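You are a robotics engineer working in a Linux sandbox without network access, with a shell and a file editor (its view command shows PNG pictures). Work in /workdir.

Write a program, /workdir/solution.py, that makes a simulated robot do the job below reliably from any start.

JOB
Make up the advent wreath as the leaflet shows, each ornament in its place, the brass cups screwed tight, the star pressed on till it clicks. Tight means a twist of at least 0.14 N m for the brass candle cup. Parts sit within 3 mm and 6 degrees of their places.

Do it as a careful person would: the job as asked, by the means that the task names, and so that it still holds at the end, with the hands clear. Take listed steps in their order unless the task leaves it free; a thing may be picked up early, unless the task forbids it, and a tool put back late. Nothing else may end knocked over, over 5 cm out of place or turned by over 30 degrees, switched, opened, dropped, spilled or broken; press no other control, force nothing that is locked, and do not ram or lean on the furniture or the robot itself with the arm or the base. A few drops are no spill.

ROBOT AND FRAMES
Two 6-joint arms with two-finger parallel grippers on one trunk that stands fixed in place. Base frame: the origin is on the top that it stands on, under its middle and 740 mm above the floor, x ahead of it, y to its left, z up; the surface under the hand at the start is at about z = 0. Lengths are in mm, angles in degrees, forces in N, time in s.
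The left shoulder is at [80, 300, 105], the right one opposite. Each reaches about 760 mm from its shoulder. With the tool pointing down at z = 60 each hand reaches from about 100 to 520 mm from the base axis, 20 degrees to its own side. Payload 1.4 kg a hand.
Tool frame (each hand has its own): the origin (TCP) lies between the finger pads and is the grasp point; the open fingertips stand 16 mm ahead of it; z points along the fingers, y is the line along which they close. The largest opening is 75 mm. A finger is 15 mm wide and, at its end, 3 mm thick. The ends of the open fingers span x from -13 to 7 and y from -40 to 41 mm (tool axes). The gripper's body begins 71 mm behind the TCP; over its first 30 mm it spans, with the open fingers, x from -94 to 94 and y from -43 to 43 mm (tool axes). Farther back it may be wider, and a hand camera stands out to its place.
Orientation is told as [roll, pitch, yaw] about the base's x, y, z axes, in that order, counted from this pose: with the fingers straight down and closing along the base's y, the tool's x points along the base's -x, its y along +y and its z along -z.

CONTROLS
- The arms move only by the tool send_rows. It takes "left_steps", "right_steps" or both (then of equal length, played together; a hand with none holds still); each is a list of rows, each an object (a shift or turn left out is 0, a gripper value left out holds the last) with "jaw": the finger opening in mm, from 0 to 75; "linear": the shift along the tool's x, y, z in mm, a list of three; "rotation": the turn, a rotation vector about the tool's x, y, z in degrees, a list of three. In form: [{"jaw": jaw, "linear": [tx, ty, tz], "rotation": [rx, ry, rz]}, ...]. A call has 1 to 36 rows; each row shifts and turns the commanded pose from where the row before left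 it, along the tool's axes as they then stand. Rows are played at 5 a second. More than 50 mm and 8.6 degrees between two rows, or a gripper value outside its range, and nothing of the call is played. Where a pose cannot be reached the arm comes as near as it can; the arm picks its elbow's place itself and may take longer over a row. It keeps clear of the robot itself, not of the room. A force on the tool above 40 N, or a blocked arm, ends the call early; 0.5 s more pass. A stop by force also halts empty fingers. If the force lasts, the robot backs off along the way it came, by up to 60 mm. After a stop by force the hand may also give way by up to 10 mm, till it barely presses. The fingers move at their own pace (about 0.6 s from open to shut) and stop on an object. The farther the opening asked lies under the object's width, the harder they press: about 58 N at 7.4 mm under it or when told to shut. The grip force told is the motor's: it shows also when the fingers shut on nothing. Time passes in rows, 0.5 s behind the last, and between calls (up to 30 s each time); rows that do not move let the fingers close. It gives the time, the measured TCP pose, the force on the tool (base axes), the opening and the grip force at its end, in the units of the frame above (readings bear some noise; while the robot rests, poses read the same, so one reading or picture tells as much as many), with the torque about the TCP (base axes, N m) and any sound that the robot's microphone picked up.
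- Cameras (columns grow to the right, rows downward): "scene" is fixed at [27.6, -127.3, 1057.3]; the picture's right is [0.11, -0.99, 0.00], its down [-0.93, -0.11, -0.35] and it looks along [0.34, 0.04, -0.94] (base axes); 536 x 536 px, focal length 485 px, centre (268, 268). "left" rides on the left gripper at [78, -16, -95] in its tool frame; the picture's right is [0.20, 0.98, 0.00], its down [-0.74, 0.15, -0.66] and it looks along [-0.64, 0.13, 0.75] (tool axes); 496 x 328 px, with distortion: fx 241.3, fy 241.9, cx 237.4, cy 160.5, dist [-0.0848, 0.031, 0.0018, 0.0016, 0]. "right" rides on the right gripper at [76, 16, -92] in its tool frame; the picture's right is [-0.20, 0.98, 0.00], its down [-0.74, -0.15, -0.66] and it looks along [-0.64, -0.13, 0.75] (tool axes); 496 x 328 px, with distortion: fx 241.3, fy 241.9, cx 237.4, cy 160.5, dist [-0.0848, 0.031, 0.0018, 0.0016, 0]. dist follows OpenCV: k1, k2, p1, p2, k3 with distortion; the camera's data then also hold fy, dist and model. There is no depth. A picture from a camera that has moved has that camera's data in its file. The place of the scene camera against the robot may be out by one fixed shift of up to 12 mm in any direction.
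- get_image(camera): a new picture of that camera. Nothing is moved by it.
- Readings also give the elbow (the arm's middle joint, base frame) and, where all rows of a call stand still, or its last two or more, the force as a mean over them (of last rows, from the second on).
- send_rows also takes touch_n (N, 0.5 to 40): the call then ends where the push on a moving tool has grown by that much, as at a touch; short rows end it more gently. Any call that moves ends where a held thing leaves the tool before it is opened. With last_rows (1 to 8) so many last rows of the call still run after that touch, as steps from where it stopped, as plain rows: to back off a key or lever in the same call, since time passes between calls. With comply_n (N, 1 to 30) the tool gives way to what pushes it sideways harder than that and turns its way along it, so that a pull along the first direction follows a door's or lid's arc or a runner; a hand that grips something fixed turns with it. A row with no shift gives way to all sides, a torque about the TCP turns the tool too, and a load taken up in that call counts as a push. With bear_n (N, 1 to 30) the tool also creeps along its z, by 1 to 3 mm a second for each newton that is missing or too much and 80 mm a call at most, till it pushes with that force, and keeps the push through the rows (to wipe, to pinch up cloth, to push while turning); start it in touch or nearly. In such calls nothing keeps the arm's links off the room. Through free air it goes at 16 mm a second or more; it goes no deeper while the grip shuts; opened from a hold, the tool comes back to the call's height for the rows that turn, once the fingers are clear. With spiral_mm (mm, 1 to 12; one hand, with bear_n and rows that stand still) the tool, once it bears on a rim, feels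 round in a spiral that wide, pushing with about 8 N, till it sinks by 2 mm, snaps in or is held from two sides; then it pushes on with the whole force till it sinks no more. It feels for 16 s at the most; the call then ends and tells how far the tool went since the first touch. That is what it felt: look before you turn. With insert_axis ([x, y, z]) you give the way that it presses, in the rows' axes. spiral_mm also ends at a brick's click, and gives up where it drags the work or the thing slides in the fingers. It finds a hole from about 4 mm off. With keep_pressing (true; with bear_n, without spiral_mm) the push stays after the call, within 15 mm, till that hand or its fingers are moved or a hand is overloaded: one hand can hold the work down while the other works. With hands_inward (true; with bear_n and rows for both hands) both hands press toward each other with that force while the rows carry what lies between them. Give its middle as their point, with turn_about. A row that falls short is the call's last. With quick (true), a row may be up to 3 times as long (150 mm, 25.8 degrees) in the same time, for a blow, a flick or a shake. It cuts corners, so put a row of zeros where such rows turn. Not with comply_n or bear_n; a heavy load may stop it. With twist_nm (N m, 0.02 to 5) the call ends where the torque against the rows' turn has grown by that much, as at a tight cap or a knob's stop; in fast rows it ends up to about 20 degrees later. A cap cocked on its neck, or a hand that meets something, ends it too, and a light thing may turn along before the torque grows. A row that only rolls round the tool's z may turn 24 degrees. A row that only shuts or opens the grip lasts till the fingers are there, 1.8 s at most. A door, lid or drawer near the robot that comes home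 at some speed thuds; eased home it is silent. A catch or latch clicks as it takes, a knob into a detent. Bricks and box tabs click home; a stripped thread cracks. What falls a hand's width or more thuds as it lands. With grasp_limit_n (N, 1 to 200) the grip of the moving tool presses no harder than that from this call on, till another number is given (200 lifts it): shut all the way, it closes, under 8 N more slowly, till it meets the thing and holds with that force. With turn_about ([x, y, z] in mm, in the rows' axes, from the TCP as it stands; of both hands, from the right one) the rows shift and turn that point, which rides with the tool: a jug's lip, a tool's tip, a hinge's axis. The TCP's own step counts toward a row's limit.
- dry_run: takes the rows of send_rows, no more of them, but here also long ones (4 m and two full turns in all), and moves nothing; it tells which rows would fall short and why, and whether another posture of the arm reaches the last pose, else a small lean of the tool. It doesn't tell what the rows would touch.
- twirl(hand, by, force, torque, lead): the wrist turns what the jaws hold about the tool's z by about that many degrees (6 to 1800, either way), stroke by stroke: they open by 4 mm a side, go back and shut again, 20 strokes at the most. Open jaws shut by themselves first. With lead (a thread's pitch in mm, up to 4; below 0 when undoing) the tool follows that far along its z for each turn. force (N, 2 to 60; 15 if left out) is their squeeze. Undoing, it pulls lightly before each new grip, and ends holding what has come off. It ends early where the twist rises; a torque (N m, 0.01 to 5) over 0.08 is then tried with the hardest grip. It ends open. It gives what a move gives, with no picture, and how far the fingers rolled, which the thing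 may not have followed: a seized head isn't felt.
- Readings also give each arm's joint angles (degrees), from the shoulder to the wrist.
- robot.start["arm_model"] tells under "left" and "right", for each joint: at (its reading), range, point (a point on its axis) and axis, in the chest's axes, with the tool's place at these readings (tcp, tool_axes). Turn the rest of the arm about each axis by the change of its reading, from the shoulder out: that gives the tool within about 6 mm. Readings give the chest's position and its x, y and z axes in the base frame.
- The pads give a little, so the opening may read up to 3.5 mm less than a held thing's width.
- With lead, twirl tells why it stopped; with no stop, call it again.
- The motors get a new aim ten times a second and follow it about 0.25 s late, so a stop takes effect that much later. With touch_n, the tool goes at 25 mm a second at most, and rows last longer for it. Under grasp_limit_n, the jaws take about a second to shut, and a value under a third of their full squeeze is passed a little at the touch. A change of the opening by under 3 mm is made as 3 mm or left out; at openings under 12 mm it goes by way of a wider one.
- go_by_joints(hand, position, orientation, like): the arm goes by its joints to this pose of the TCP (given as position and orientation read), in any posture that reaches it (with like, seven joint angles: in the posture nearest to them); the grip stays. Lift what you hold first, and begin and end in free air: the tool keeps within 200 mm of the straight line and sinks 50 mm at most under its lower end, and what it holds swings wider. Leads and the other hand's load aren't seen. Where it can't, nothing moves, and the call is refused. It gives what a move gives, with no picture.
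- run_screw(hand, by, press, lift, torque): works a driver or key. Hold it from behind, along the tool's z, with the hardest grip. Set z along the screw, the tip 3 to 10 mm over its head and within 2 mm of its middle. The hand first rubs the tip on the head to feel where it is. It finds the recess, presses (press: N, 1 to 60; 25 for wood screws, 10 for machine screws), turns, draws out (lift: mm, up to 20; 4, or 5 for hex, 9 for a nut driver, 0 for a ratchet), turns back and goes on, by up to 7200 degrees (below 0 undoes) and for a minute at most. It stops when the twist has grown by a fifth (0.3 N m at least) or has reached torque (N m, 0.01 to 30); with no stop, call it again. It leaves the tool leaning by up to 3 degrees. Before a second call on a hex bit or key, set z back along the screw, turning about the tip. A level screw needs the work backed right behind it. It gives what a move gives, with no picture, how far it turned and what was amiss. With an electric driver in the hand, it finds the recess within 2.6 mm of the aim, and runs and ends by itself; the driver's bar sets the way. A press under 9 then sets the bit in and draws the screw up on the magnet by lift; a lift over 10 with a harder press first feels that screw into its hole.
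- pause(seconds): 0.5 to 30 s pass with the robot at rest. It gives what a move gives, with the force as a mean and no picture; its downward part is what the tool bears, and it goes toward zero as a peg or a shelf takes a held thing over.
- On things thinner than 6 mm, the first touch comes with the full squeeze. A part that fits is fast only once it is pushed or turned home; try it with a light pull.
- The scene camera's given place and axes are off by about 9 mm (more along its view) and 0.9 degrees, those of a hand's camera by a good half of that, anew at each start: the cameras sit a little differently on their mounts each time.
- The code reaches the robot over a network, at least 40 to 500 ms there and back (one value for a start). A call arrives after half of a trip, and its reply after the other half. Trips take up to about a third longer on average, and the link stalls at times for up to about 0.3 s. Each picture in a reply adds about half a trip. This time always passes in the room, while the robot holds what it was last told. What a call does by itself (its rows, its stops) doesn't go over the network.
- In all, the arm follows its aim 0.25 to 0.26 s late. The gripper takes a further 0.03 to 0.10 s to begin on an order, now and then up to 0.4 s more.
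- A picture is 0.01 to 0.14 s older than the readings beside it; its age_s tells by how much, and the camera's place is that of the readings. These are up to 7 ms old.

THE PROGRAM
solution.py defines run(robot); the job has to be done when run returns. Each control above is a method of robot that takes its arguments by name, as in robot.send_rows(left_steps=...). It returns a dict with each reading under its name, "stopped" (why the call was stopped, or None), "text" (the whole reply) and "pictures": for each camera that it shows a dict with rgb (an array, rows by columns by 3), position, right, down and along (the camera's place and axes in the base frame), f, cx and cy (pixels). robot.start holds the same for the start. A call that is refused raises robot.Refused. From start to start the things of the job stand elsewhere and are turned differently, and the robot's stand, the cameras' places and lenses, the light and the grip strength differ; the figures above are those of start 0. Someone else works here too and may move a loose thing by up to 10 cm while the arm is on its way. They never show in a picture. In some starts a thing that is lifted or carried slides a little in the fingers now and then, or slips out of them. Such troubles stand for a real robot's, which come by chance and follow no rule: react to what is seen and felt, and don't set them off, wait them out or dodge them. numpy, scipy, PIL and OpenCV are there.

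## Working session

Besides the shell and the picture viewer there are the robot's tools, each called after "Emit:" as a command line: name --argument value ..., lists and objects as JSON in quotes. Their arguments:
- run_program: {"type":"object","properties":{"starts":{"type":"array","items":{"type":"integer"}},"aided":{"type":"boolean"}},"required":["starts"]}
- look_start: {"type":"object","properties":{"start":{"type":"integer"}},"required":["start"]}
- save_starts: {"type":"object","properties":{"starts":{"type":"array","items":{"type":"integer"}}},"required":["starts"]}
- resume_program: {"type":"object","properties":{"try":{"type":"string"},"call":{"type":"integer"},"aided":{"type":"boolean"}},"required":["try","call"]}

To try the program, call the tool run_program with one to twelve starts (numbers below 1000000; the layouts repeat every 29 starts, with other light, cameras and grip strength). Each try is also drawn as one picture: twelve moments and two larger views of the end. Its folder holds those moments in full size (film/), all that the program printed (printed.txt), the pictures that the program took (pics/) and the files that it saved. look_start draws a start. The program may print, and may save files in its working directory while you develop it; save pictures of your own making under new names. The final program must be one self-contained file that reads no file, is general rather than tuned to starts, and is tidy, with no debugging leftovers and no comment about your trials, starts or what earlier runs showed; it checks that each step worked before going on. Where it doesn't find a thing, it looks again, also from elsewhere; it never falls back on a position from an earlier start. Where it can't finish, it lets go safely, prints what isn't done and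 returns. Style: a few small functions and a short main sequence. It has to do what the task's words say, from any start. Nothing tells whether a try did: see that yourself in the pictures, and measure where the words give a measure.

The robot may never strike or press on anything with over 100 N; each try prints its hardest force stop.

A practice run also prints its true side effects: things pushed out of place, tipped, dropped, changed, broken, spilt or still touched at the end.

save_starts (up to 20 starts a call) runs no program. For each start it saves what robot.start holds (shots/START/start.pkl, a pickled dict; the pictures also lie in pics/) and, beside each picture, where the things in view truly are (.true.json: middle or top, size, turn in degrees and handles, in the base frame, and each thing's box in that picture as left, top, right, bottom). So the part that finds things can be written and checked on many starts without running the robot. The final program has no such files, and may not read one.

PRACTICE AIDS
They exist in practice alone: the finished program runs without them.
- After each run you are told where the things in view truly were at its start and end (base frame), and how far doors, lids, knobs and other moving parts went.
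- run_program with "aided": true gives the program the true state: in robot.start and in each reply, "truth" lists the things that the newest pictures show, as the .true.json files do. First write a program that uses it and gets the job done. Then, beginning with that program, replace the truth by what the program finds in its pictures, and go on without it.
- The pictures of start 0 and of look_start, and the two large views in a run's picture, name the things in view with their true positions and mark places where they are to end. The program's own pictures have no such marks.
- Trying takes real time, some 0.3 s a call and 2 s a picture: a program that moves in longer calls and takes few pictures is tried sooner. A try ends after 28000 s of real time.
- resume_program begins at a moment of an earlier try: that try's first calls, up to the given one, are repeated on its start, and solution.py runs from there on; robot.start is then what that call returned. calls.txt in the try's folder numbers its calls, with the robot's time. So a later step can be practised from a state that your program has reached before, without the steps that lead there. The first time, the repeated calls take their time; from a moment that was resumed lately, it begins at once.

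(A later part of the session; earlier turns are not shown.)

View /workdir/view/a.png

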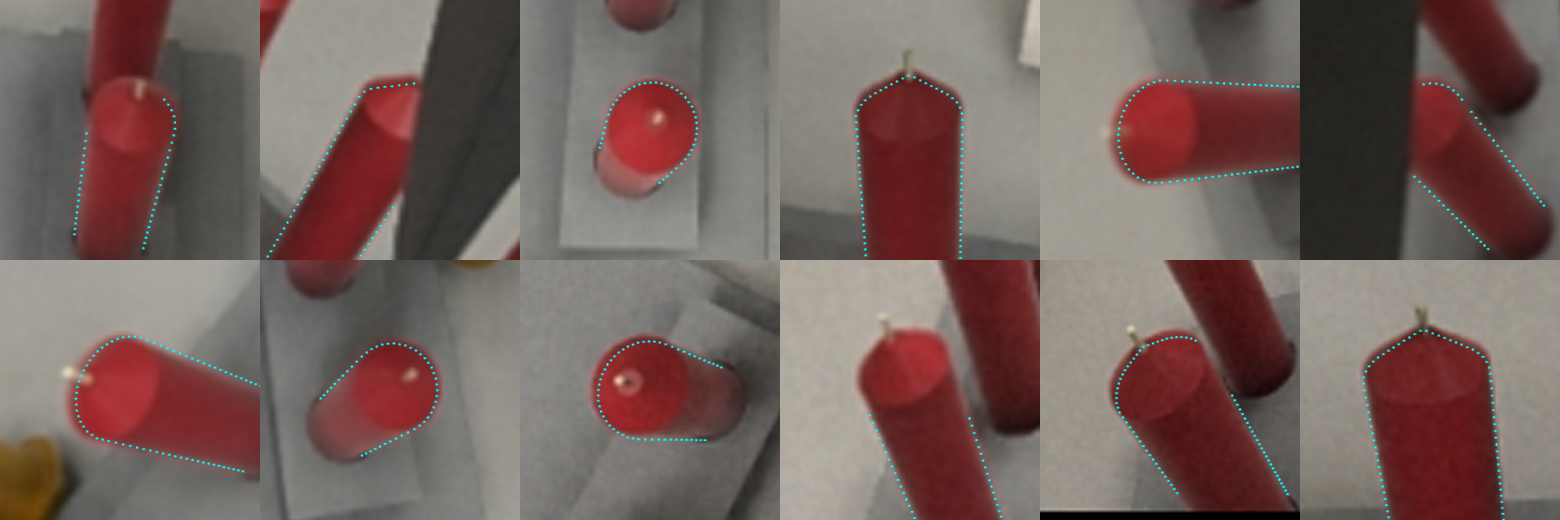

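```bash
cd /workdir; ls runs/018_start21 | head -20; for r in 018 021 024; do f=$(ls runs/${r}_start21/*.py 2>/dev/null | head -1); echo "--- $f"; [ -n "$f" ] && cat $f; done; tail -30 runs/018_start21/dev.txt | cut -c1-260
```

```text
calls.pkl
calls.txt
dev.txt
film
film.png
pics
printed.txt
solution.py
state173.pkl
state181.pkl
views.pkl
--- runs/018_start21/solution.py
import sys;sys.path.insert(0,'/workdir/dev')
from exp import *
def run(robot):
    w=begin(robot,'/workdir/runs/017_start21/state165.pkl',165);L,R=w.arms;rob=w.rob;seat=3;h=40
    def foot(): return compose(inverse(w.wreath),compose(L.pose,L.held[1]))[0]-SEATS[seat]
    def rep(tag):
        r=L.reply;st=r['stopped'];ex=[ (k,x) for k,x in r.items() if 'sound' in k or 'hear' in k]
        v=look(w,L,tag);say(tag,'foot',foot(),'f',r['left_ft_force'],r['left_ft_torque'],'w',L.width,'roll %.1f'%L.q[5],tr(w,'cup',L.pose[0]),tr(w,'wreath base')['centre'],tr(w,'wreath base')['yaw'],st,ex);return v
    for stroke in range(5):
        if stroke:
            L.set_jaw(40)
            L.follow([L.joints(over(w,L,seat,a,7)) for a in np.linspace(h,40,28)[1:]]);h=40
            v=rep('back');track(w,v)
            L.follow(L.run_up(over(w,L,seat,h,5),8));L.set_jaw(0,40);rep('shut');w.h=h;save(w,rob)
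        off=np.r_[foot()[:2],0];z=foot()[2]-1
        ok=L.follow([L.joints(shifted(over(w,L,seat,a,z),off)) for a in np.linspace(h,h-200,36)[1:]],free=False,twist_nm=0.2);h-=200;rep('turned')
        if not ok:
                h=bearing(-L.pose[1][:,0])
                for j in range(8):
                    L.follow([L.joints(shifted(over(w,L,seat,a,z),off)) for a in np.linspace(h,h-3,3)[1:]],free=False);h-=3;rep('more')
                return
--- runs/021_start21/solution.py
import sys;sys.path.insert(0,'/workdir/dev')
from exp import *
def run(robot):
    w=begin(robot,'/workdir/runs/019_start21/state72.pkl',72);L,R=w.arms;rob=w.rob
    s=[p for p in w.parts if p.kind=='star'][0];fir=[p for p in w.parts if p.kind=='fir'][0]
    A=spin(2,2)@spin(1,-97)@spin(2,90);s.pose=(np.array([441-5,-125-3,6.])-A[:,2]*18,A);p0=s.pose
    def grasp(pose,lean):
        Rt=tool_axes(bearing(-pose[1][:,2]),lean);P=pose[0]+pose[1][:,2]*23.6;t=P-Rt@[2,0,11.5];t[2]=1+15.2*np.cos(np.radians(lean))+6*np.sin(np.radians(lean))
        return t,Rt
    G=grasp(s.pose,33)
    travel(w,R,(G[0]+50*UP,tool_axes(0,10)),50);vs=[look(w,R,'star')]
    pr=near_pose(p0,np.array([10,10,1.5]),10,3)
    s.pose=fit_part(vs,SHAPES['star'],p0,pr,(25,18,12,8,5,3,2,2));say('fit1',s.pose[0]-p0[0],turn_of(s.pose[1]@p0[1].T))
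    R.move(grasp(s.pose,33),step=6,within=1);vs.append(look(w,R,'star'))
    s.pose=fit_part(vs,SHAPES['star'],s.pose,pr,(5,3,2,2));say('fit2',s.pose[0]-p0[0],turn_of(s.pose[1]@p0[1].T))
    R.settle(grasp(s.pose,33));look(w,R,'star at');say(R.pose[0],grasp(s.pose,33)[0],felt(R));R.set_jaw(0,30)
    held=compose(inverse(R.pose),s.pose);say('width',R.width)
    R.move(shifted(R.pose,35*UP),step=8);v=look(w,R,'star held');s.pose=None;R.held=s,held;inhand(w,R,v)
    if R.width<20: return
    top=fir.pose[0]+114*UP
    yaws=np.arange(180,360,5.);T=compose((top+15*UP,spin(2,yaws)),inverse(R.held[1]));q=R.joints(T);room=R.room(q);gap=arm_gap(R,q,solids(w,R),35)
    w.yaw=yaws[np.minimum(room,gap).argmax()];say(w.yaw)
    travel(w,R,compose((top+15*UP,spin(2,w.yaw)),inverse(R.held[1])));v=look(w,R,'over');track(w,v);inhand(w,R,v)
    watch(w,L,top-30*UP,v.pose[0]);v=look(w,L,'watch');save(w,rob)
--- runs/024_start21/solution.py
import sys;sys.path.insert(0,'/workdir/dev')
from exp import *
def run(robot):
    w=begin(robot,'/workdir/runs/018_start21/state181.pkl',181);L,R=w.arms;rob=w.rob;seat=3
    cup=L.held[0];L.held=None;L.set_jaw(42);L.move(shifted(L.pose,40*UP));cup.pose=compose(w.wreath,(SEATS[seat],LEVEL))
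    c=min([p for p in w.parts if p.kind=='candle'],key=lambda p:p.pose[0][1]);lean=12
    pick(w,L,c,lean,58)
    h,_=best_grip(w,L,c,compose(w.wreath,(SEATS[seat]+31*UP,LEVEL)),lean)
    foot=lambda:compose(inverse(w.wreath),compose(L.pose,L.held[1]))[0]-SEATS[seat]
    travel(w,L,over2(w,L,seat,h,lean,45));v=look(w,L,'over');track(w,v);inhand(w,L,v)
    watch(w,R,cup.pose[0]+30*UP,v.pose[0]);look(w,R,'side');w.h=h;save(w,rob)
    for z in (36,26,20,14,8):
        L.move(over2(w,L,seat,h,lean,z),step=3,free=False);v=rep(w,L,seat,'in %d'%z,'candle');look(w,R,'side');say(felt(L))
    at=L.pose
    for f in (5,10,15):
        push(L,at,f);rep(w,L,seat,'push %d'%f,'candle')
    L.move(at,step=1,free=False);L.set_jaw(40);rep(w,L,seat,'open','candle');L.move(shifted(L.pose,40*UP));look(w,R,'side');L.held=None;c.pose=compose(w.wreath,(SEATS[seat]+10*UP,LEVEL))
    travel(w,L,HOME)
    for kind in ('rose','cone','blue'):
        c=[p for p in w.parts if p.kind==kind][0];h=best_grip(w,R,c,c.pose,12)[0];g=grip_pose(kind,h,12)
        travel(w,R,shifted(compose(c.pose,g),30*UP),56);v=look(w,R,kind);c.pose=fit_part([v],SHAPES[kind],c.pose,near_pose(c.pose,np.array([10,10,2]),1),(25,18,12,8,5,3,2,2))
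        R.move(compose((c.pose[0],LEVEL),g),step=8,within=1)
        for f in (12,25,40,58): R.set_jaw(0,f);say(kind,f,R.width,R.reply['right_gripper_force'])
        look(w,R,kind);R.set_jaw(56);R.move(shifted(R.pose,40*UP));look(w,R,kind)
turned foot [ 1.31 -0.76  3.14] f [0.7, -3.7, 2.9] [-0.24, 0.06, 0.07] w 25.5 roll 101.6 {'centre': [252.0, 95.0, 50.0], 'yaw': 21.0, 'tilt': 0, 'foot_top_z': [35.0, 65.0]} [295.0, 43.0, 21.0] -90.0 None []
back foot [0.17 0.54 6.36] f [4.5, -3.7, 2.0] [0.07, -0.07, -0.02] w 40.5 roll -76.5 {'centre': [252.0, 95.0, 50.0], 'yaw': 22.0, 'tilt': 0, 'foot_top_z': [35.0, 65.0]} [295.0, 43.0, 21.0] -90.0 None []
track [0 2 4 8] [298.16  42.87  34.88] [ 0.12  0.39 -0.37] res 0.17
shut foot [0.86 0.15 3.69] f [0.1, 0.9, 1.4] [0.2, 0.18, -0.04] w 26.4 roll -76.6 {'centre': [252.0, 95.0, 50.0], 'yaw': 22.0, 'tilt': 0, 'foot_top_z': [35.0, 65.0]} [295.0, 43.0, 21.0] -90.0 None []
saved 173
turned foot [ 1.79 -0.99  3.87] f [0.7, -3.9, 2.3] [-0.11, -0.07, 0.09] w 26.0 roll 101.1 {'centre': [252.0, 95.0, 49.0], 'yaw': -167.0, 'tilt': 0, 'foot_top_z': [34.0, 64.0]} [295.0, 43.0, 21.0] -90.0 None []
back foot [0.18 0.06 7.78] f [2.6, -1.9, 1.1] [0.0, 0.04, -0.02] w 40.1 roll -76.1 {'centre': [252.0, 95.0, 49.0], 'yaw': -167.0, 'tilt': 0, 'foot_top_z': [34.0, 64.0]} [295.0, 43.0, 21.0] -90.0 None []
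track [0 2 4 8] [298.54  42.83  34.75] [ 0.11  0.35 -0.31] res 0.17
shut foot [ 0.05 -0.06  3.37] f [0.0, 1.1, 1.5] [0.16, 0.11, -0.02] w 26.0 roll -76.8 {'centre': [252.0, 95.0, 49.0], 'yaw': -167.0, 'tilt': 0, 'foot_top_z': [34.0, 64.0]} [295.0, 43.0, 21.0] -90.0 None []
saved 181
   # 182 send_rows {'twist_nm': 0.2} [251.0, 92.8, 64.4] f [2.4, -1.9, 1.9] t [0.12, 0.04, 0.01] w 25.8 30.1 {'stopped': 'stopped in row 3 (left hand): the torque grew by the amount asked; the commanded pose is now the measured one', 'stopped in row 3 (left ha
turned foot [0.42 0.29 3.51] f [2.4, -1.9, 1.9] [0.12, 0.04, 0.01] w 25.8 roll -74.2 {'centre': [252.0, 95.0, 49.0], 'yaw': -173.0, 'tilt': 0, 'foot_top_z': [34.0, 64.0]} [295.0, 43.0, 21.0] -90.0 stopped in row 3 (left hand): the torque grew by the amount ask
more foot [0.32 0.02 3.4 ] f [-1.8, 2.1, -4.2] [0.07, 0.19, 0.23] w 25.8 roll -73.8 {'centre': [252.0, 95.0, 49.0], 'yaw': -173.0, 'tilt': 0, 'foot_top_z': [34.0, 64.0]} [295.0, 43.0, 21.0] -90.0 None []
more foot [0.65 0.09 3.34] f [-0.4, 1.7, -1.9] [0.05, 0.14, 0.33] w 25.8 roll -71.2 {'centre': [252.0, 95.0, 49.0], 'yaw': -175.0, 'tilt': 0, 'foot_top_z': [34.0, 64.0]} [295.0, 43.0, 21.0] -90.0 None []
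more foot [0.6  0.01 3.46] f [-1.7, 2.1, -2.2] [0.21, 0.24, 0.43] w 25.8 roll -69.1 {'centre': [252.0, 95.0, 49.0], 'yaw': -176.0, 'tilt': 0, 'foot_top_z': [34.0, 64.0]} [295.0, 43.0, 21.0] -90.0 None []
more foot [0.57 0.08 3.56] f [-2.3, 2.7, -3.2] [0.07, 0.15, 0.42] w 26.0 roll -65.9 {'centre': [252.0, 95.0, 49.0], 'yaw': -176.0, 'tilt': 0, 'foot_top_z': [34.0, 64.0]} [295.0, 43.0, 21.0] -90.0 None []
more foot [ 0.32 -0.14  3.65] f [-2.1, 2.8, -4.3] [0.18, 0.14, 0.38] w 26.2 roll -62.9 {'centre': [252.0, 95.0, 49.0], 'yaw': -176.0, 'tilt': 0, 'foot_top_z': [34.0, 64.0]} [295.0, 43.0, 21.0] -90.0 None []
more foot [ 0.46 -0.13  3.65] f [-2.0, 1.7, -2.9] [0.32, 0.2, 0.3] w 26.4 roll -60.0 {'centre': [252.0, 95.0, 49.0], 'yaw': -176.0, 'tilt': 0, 'foot_top_z': [34.0, 64.0]} [295.0, 43.0, 21.0] -90.0 None []
more foot [ 0.15 -0.28  3.82] f [-0.4, -0.5, -1.8] [0.25, 0.15, 0.24] w 26.4 roll -56.7 {'centre': [252.0, 95.0, 49.0], 'yaw': -176.0, 'tilt': 0, 'foot_top_z': [34.0, 64.0]} [295.0, 43.0, 21.0] -90.0 None []
more foot [ 0.25 -0.31  3.68] f [-0.9, 1.6, -0.8] [0.3, 0.18, 0.21] w 26.4 roll -54.2 {'centre': [252.0, 95.0, 49.0], 'yaw': -176.0, 'tilt': 0, 'foot_top_z': [34.0, 64.0]} [295.0, 43.0, 21.0] -90.0 None []
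```

```bash
cd /workdir; ls; wc -l src/* dev/*; cat solution.py
```

```text
dev
pics
runs
shots
solution.py
src
start0
view
      0 src/__pycache__
    198 src/a_geometry.py
    162 src/b_arm.py
    129 src/c_wreath.py
    279 src/d_shapes.py
    199 src/e_plan.py
     74 src/f_site.py
    145 src/g_find.py
     90 dev/V_005_start10.pkl
     86 dev/V_005_start21.pkl
    104 dev/V_005_start4.pkl
      0 dev/__pycache__
     12 dev/an0.py
     38 dev/armlib.py
     71 dev/cal0.py
     41 dev/cal1.py
     25 dev/cal2.py
     35 dev/cal3.py
     39 dev/cal4.py
     16 dev/cal5.py
     13 dev/cal6.py
     22 dev/cal7.py
     47 dev/cal8.py
     16 dev/col0.py
      9 dev/cr1.py
     26 dev/crops.py
     20 dev/data.py
     36 dev/det.py
      5 dev/ed.py
     11 dev/edge0.py
    132 dev/exp.py
     21 dev/fing0.py
     27 dev/fit0.py
     21 dev/fr0.py
     11 dev/gam0.py
     13 dev/hm0.py
     39 dev/hook.py
     19 dev/jt0.py
      7 dev/jt1.py
     13 dev/jt2.py
     34 dev/kin.py
     13 dev/mont.py
     18 dev/msk.py
    708 dev/obs.pkl
    202 dev/obs2.pkl
     13 dev/offline.py
      3 dev/pics.py
     52 dev/shp.py
     17 dev/shp2.py
     20 dev/stiff.py
     15 dev/t1.py
     13 dev/t2.py
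      3 dev/t3.py
     15 dev/t4.py
     14 dev/tile.py
     23 dev/tips0.py
   3414 total
import sys;sys.path.insert(0,'/workdir/dev')
from hook import *
from f_site import *
from exp import save
def run(robot):
    rob=Rob(robot);T={}
    def note():
        for t in rob.all: T[t['name'],tuple(np.round(np.array(t['centre'])/10))]=t
    note();look=Arm.look
    def look2(a):
        v=look(a);note();return v
    Arm.look=look2
    t0=time.process_time();w=Site(rob);say('learn',w.wreath[0],calibrate.rms,len(learn_arms.views),time.process_time()-t0)
    for v in learn_arms.views: keep(v,rob,'learn')
    cells=table_cells(w,35)
    for a in w.arms:
        for v in survey_views(w,a,cells[(cells[:,1]-w.wreath[0][1])*a.sign>120],7): keep(v,rob,'survey')
    say('cpu',time.process_time()-t0,'clock',rob.clock)
    w.truth=list(T.values())
    for a in w.arms: a.blind.arm=None
    save(w,rob)wc: src/__pycache__: Is a directory
wc: dev/__pycache__: Is a directory
```

```bash
cd /workdir; cat src/a_geometry.py src/b_arm.py
```

```text
"""Makes up the advent wreath of the leaflet: cups, fir and star, picks, candles.

Lengths are in mm and angles in degrees. A pose is a pair (position, rotation matrix).
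"""
import cmath
import collections
import copy
import itertools

import cv2
import numpy as np
from scipy import ndimage
from scipy.sparse.csgraph import dijkstra
from scipy.spatial import KDTree
from scipy.spatial.transform import Rotation

UP = np.array([0., 0., 1.])
LEVEL = np.eye(3)


class Trouble(Exception):
    """A step did not work out; the caller may look again and retry."""


# ---------------------------------------------------------------- geometry

def unit(v):
    v = np.asarray(v, float)
    return v / np.maximum(np.linalg.norm(v, axis=-1, keepdims=True), 1e-9)


def norm(v):
    return np.linalg.norm(v, axis=-1)


def spin(axis, degrees):
    """Rotation about the x, y or z axis (0, 1, 2); an array of angles gives a stack."""
    a = np.radians(degrees)
    i, j = (axis + 1) % 3, (axis + 2) % 3
    R = np.zeros(np.shape(a) + (3, 3))
    R[..., axis, axis] = 1
    R[..., i, i] = R[..., j, j] = np.cos(a)
    R[..., j, i] = np.sin(a)
    R[..., i, j] = -np.sin(a)
    return R


def turn(vector):
    return cv2.Rodrigues(np.radians(np.asarray(vector, float)))[0]


def turn_of(R):
    return Rotation.from_matrix(R).as_rotvec(degrees=True)


def angle(a, b):
    return np.degrees(np.arccos(np.clip(unit(a) @ unit(b), -1, 1)))


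def bearing(v):
    return np.degrees(np.arctan2(v[..., 1], v[..., 0]))


def wrap(degrees, period=360):
    return (degrees + period / 2) % period - period / 2


def swing(a, b):
    """The smallest rotation that takes direction a to direction b."""
    return turn(unit(np.cross(a, b) + [1e-12, 0, 0]) * angle(a, b))


def compose(a, b):
    return a[0] + (a[1] @ np.asarray(b[0])[..., None])[..., 0], a[1] @ b[1]


def put(pose, points):
    return points @ pose[1].T + pose[0]


def inverse(a):
    return -a[1].T @ a[0], a[1].T


def shifted(pose, by):
    return pose[0] + by, pose[1]


def blend(a, b, share):
    return a[0] + (b[0] - a[0]) * share, a[1] @ turn(turn_of(a[1].T @ b[1]) * share)


def steps_between(a, b, shift, degrees):
    return int(np.ceil(max(norm(b[0] - a[0]) / shift, norm(turn_of(a[1].T @ b[1])) / degrees, 1)))


def tool_axes(yaw, lean=0., side=0.):
    """Fingers down, leaning forward (away from the hand's camera) by lean."""
    return spin(2, yaw) @ spin(1, -lean) @ spin(0, side) @ np.diag([-1., 1., -1.])


# ---------------------------------------------------------------- kinematics

JOINT_LOW = np.array([-120., -80., 25., -88., -88., -118.])
JOINT_HIGH = np.array([120., 110., 170., 88., 88., 118.])
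WRIST_TO_TCP = np.array([44., 0., 166.3])


def links(base, q):
    """Elbow, wrist hinge, wrist centre and tool pose for joint angles q (or a stack of them)."""
    q = np.asarray(q, float)
    R = base[1] @ spin(2, q[..., 0])
    shoulder = base[0] + R @ [20., 0., 0.]
    R = R @ spin(1, q[..., 1])
    elbow = shoulder + R @ [0., 0., 264.]
    R = R @ spin(1, q[..., 2])
    hinge = elbow + R @ [-60., 0., 245.]
    R = R @ spin(1, q[..., 3])
    wrist = hinge + R @ [0., 0., 74.]
    R = R @ spin(0, q[..., 4]) @ spin(2, q[..., 5])
    return elbow, hinge, wrist, (wrist + R @ WRIST_TO_TCP, R)


def forward(base, q):
    return links(base, q)[3]


def levers(q):
    """The lever, in metres, with which the hand's weight bends each joint."""
    elbow, hinge, wrist, (tcp, axes) = links((0 * UP, LEVEL), q)
    weight, across = tcp - axes @ [35., 0., 110.], spin(2, q[..., 0])
    roll_axes = (across @ spin(1, q[..., 1:4].sum(-1)))[..., 0], axes[..., 2]
    joints = zip((0, 0, elbow, hinge, wrist, wrist), (UP, *[across[..., 1]] * 3, *roll_axes))
    return np.stack([(np.cross(UP, weight - at) * axis).sum(-1) for at, axis in joints], -1) / 1000


def backward(base, pose):
    """Joint angles for a tool pose (or a stack); beyond reach the elbow comes out straighter than it can be."""
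    pose = compose(inverse(base), pose)
    w = pose[0] - pose[1] @ WRIST_TO_TCP
    yaw = bearing(w)
    M = spin(2, -yaw) @ pose[1]
    side = -np.degrees(np.arcsin(np.clip(M[..., 1, 2], -1, 1)))
    pitch = (np.degrees(np.arctan2(M[..., 0, 2], M[..., 2, 2])) + 30) % 360 - 30
    roll = bearing((spin(0, -side) @ spin(1, -pitch) @ M)[..., 0])
    out = norm(w[..., :2]) - 20 - 74 * np.sin(np.radians(pitch))
    high = w[..., 2] - 74 * np.cos(np.radians(pitch))
    upper, fore = 264., np.hypot(60, 245)
    bend = np.arccos(np.clip((out ** 2 + high ** 2 - upper ** 2 - fore ** 2) / (2 * upper * fore), -1, 1))
    shoulder = np.degrees(np.arctan2(out, high) - np.arctan2(fore * np.sin(bend), upper + fore * np.cos(bend)))
    elbow = np.degrees(bend + np.arctan2(60, 245))
    return np.stack([yaw, shoulder, elbow, pitch - shoulder - elbow, side, roll], -1)


def joint_room(q):
    return np.minimum(q - JOINT_LOW, JOINT_HIGH - q).min(axis=-1)


# ---------------------------------------------------------------- pictures

class View:
    """A hand camera's picture with the camera's pose."""

    def __init__(self, picture, pose):
        self.rgb = np.asarray(picture["rgb"])
        self.pose, self.masks = pose, None
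        self.focal = np.array([picture["f"], picture.get("fy", picture["f"])])
        self.middle = np.array([picture["cx"], picture["cy"]]) - 0.5
        self.dist = np.array(picture.get("dist", np.zeros(5)), float)

    def project(self, points, pose=None):
        eye, R = pose or self.pose
        local = (points - eye[..., None, :]) @ R if eye.ndim > 1 else (points - eye) @ R
        depth = np.maximum(local[..., 2], 1e-3)
        x, y = np.clip(local[..., 0] / depth, -2, 2), np.clip(local[..., 1] / depth, -2, 2)
        k1, k2, p1, p2, _ = self.dist
        r2 = x * x + y * y
        k = 1 + r2 * (k1 + r2 * k2)
        bent = [x * k + 2 * p1 * x * y + p2 * (r2 + 2 * x * x), y * k + p1 * (r2 + 2 * y * y) + 2 * p2 * x * y]
        return np.stack(bent, -1) * self.focal + self.middle

    def rays(self, pixels):
        flat = (np.asarray(pixels, float) - self.middle) / self.focal
        flat = cv2.undistortPoints(flat.reshape(-1, 1, 2), np.eye(3), self.dist).reshape(-1, 2)
        return unit(np.c_[flat, np.ones(len(flat))]) @ self.pose[1].T

    def on_level(self, pixels, z):
        rays = self.rays(pixels)
        return self.pose[0] + rays * ((z - self.pose[0][2]) / np.minimum(rays[:, 2], -1e-3))[:, None]

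    def shows(self, pixels, margin=0):
        size = np.array(self.rgb.shape[1::-1])
        return np.all((pixels >= margin) & (pixels <= size - 1 - margin), axis=-1)

    def sees(self, pixels, margin=0):
        """Which pixels lie in the picture and are not covered by the gripper."""
        column, row = np.moveaxis(np.clip(pixels.round().astype(int), 0, np.array(self.rgb.shape[1::-1]) - 1), -1, 0)
        return self.shows(pixels, margin) & (self.covered[row, column] == 0)
from a_geometry import *
# ---------------------------------------------------------------- the arms

DEAD_BAND = np.array([0.21, 0.48, 0.50, 0.35, 0.36, 0.31])   # command minus reading in a moving joint
BACKLASH = np.array([0.14, 0., 0., 0., 0.06, 0.06])          # reading minus true angle in a moving joint
HOME = np.array([0., -12., 88., 76., 0., 0.])
FINGER = np.array([(16.5, -3, 3), (-1, -16, 5), (-13, -25.5, 7.5), (-49, -55, 23), (-71, -76, 24)])   # z, front x, thickness


def nominal_mount(sign):
    along = unit([-0.643, 0.133 * sign, 0.754])
    right = unit(np.cross([0, 0, 1], along)) * -1
    return np.array([78., -16. * sign, -94.7]), np.c_[right, np.cross(along, right), along]


def hand_mask(view, mount, jaw):
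    """Where the gripper covers its own camera's picture."""
    pieces = [list(itertools.product((-94, 8), (-50, 50), (-63, -90)))]
    pieces += [[(x, side * (jaw / 2 + y), z) for z, front, thick in ends for x in (front, 6.5) for y in (0, thick)]
               for side in (-1, 1) for ends in zip(FINGER, FINGER[1:])]
    mask = np.zeros(view.rgb.shape[:2], np.uint8)
    for corners in pieces:
        cv2.fillConvexPoly(mask, cv2.convexHull(view.project(np.array(corners), mount).round().astype(np.int32)), 1)
    return cv2.dilate(mask, np.ones((3, 3)))


class Arm:
    """One arm, moved in true poses: its readings are corrected by calibrated base, joint offsets and flex."""

    def __init__(self, robot, side):
        self.robot, self.side = robot, side
        self.sign = 1 if side == "left" else -1
        self.base = self.read_base = np.array([60., 300. * self.sign, 105.]), LEVEL
        self.offsets, self.flex = np.zeros((2, 6))
        self.sag = np.zeros(6)
        self.lag = np.zeros(6)
        self.mount = nominal_mount(self.sign)
        self.held = self.tips = None
        self.read_q = None
        self.take(robot.start)
        self.command = forward(self.read_base, self.read_q)

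    def take(self, reply):
        roll, pitch, yaw = reply[self.side + "_orientation"]
        pose = np.array(reply[self.side + "_position"], float), tool_axes(yaw, -pitch, roll)
        q = backward(self.read_base, pose)
        if self.read_q is not None:
            self.lag = np.clip(self.lag + q - self.read_q, -BACKLASH, BACKLASH)
        self.read_q = q
        self.width = reply[self.side + "_grip_width"]
        self.reply = reply

    def error(self, q):
        return self.offsets + self.flex * levers(q)

    @property
    def root(self):
        return self.base[0]

    @property
    def q(self):
        return self.read_q - self.lag + self.error(self.read_q)

    @property
    def pose(self):
        return forward(self.base, self.q)

    def joints(self, pose):
        return backward(self.base, pose)

    def room(self, q):
        """Degrees left to the nearest joint limit."""
        return np.minimum(joint_room(q - self.offsets), joint_room(q) + 2)

    def send(self, rows, **options):
        """Plays rows and keeps track of the commanded pose. Tells whether they ran to their end."""
        try:
            self.take(self.robot.send_rows(**{self.side + "_steps": rows}, **options))
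        except self.robot.Refused as refusal:
            raise Trouble(f"the {self.side} arm refused: {refusal}")
        whole = not (self.reply["stopped"] or "out of reach" in self.reply["text"])
        for row in rows:
            self.command = compose(self.command, (row.get("linear", np.zeros(3)), turn(row.get("rotation", [0, 0, 0]))))
        if not whole or "bear_n" in options or "comply_n" in options:
            self.command = forward(self.read_base, self.read_q)
        return whole

    def rows(self, commands):
        """Rows that take the command through these joint angles, rounded as the robot rounds them."""
        rows, command = [], self.command
        for pose in zip(*forward(self.read_base, np.array(commands))):
            for left in range(steps_between(command, pose, 48, 8.4), 0, -1):
                shift, rotation = compose(inverse(command), blend(command, pose, 1 / left))
                rows.append({"linear": shift.round(1).tolist(), "rotation": turn_of(rotation).round(2).tolist()})
                command = compose(command, (rows[-1]["linear"], turn(rows[-1]["rotation"])))
        return rows

    def follow(self, path, jaw=None, still=0, free=True, **options):
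        """Runs through true joint angles, leading each joint by its friction's dead band."""
        path = np.vstack([self.q, path])
        slack, lag, commands = backward(self.read_base, self.command) - self.sag - self.read_q, self.lag, []
        for before, q in zip(path, path[1:]):
            slack = np.clip(slack + 4 * (q - before), -DEAD_BAND, DEAD_BAND)
            lag = np.clip(lag + 2 * (q - before), -BACKLASH, BACKLASH)
            commands.append(q - self.error(q - self.offsets) + lag + slack + self.sag)
        rows = self.rows(commands) + [{}] * still
        if jaw is not None:
            rows[0]["jaw"] = float(jaw)
        if not all(self.send(rows[first:first + 36], **options) for first in range(0, len(rows), 36)):
            return False
        if free:
            self.sag += 0.25 * np.clip(path[-1] - self.q, -1.5, 1.5)
        return True

    def line(self, goal, step=20., start=None):
        """Joint angles along the straight way to a pose."""
        start = start or self.pose
        count = steps_between(start, goal, step, 6)
        return np.array([self.joints(blend(start, goal, i / count)) for i in range(1, count + 1)])

    def sweep(self, start, goal):
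        """Joint angles along the even way between two postures, in steps that fit a row."""
        for count in itertools.count(1):
            path = np.linspace(start, goal, count + 1)
            places, turns = forward(self.base, path)
            cosine = (np.einsum("nij,nij->n", turns[1:], turns[:-1]) - 1) / 2
            if norm(np.diff(places, axis=0)).max() < 32 and cosine.min() > np.cos(np.radians(6.5)):
                return path[1:]

    def run_up(self, goal, rise=8.):
        """Joint angles that go up and come down to a pose with every joint sliding: small steps only stick."""
        q = self.joints(goal)
        start = self.joints(shifted(goal, rise * UP)) + [0.4, 0, 0, 0, 0.6, 0.6]
        return np.vstack([self.sweep(self.q, start), np.linspace(start, q, 4)])

    def settle(self, goal, within=1., tries=3):
        for _ in range(tries):
            if norm((goal[0] - self.pose[0]) * [1, 1, 0.6]) < within:
                break
            self.follow(self.run_up(goal))

    def move(self, goal, step=20., within=None, **options):
        """Moves straight; with within, corrects until the tool is that near."""
        path = self.line(goal, step)
        if self.room(path[-1]) < 0.5:
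            raise Trouble(f"the {self.side} arm cannot reach there")
        arrived = self.follow(path, **options)
        if arrived and within:
            self.settle(goal, within)
        return arrived

    def set_jaw(self, width, force=None):
        options = {"grasp_limit_n": force} if force else {}
        self.send([{"jaw": float(width)}, {}], **options)

    def look(self):
        picture = self.robot.get_image(camera=self.side)["pictures"][self.side]
        view = View(picture, compose(self.pose, self.mount))
        view.arm, view.joints, view.covered = self, self.read_q - self.lag, hand_mask(view, self.mount, self.width)
        view.width = self.width  #DEV
        self.blind = view
        return view
```

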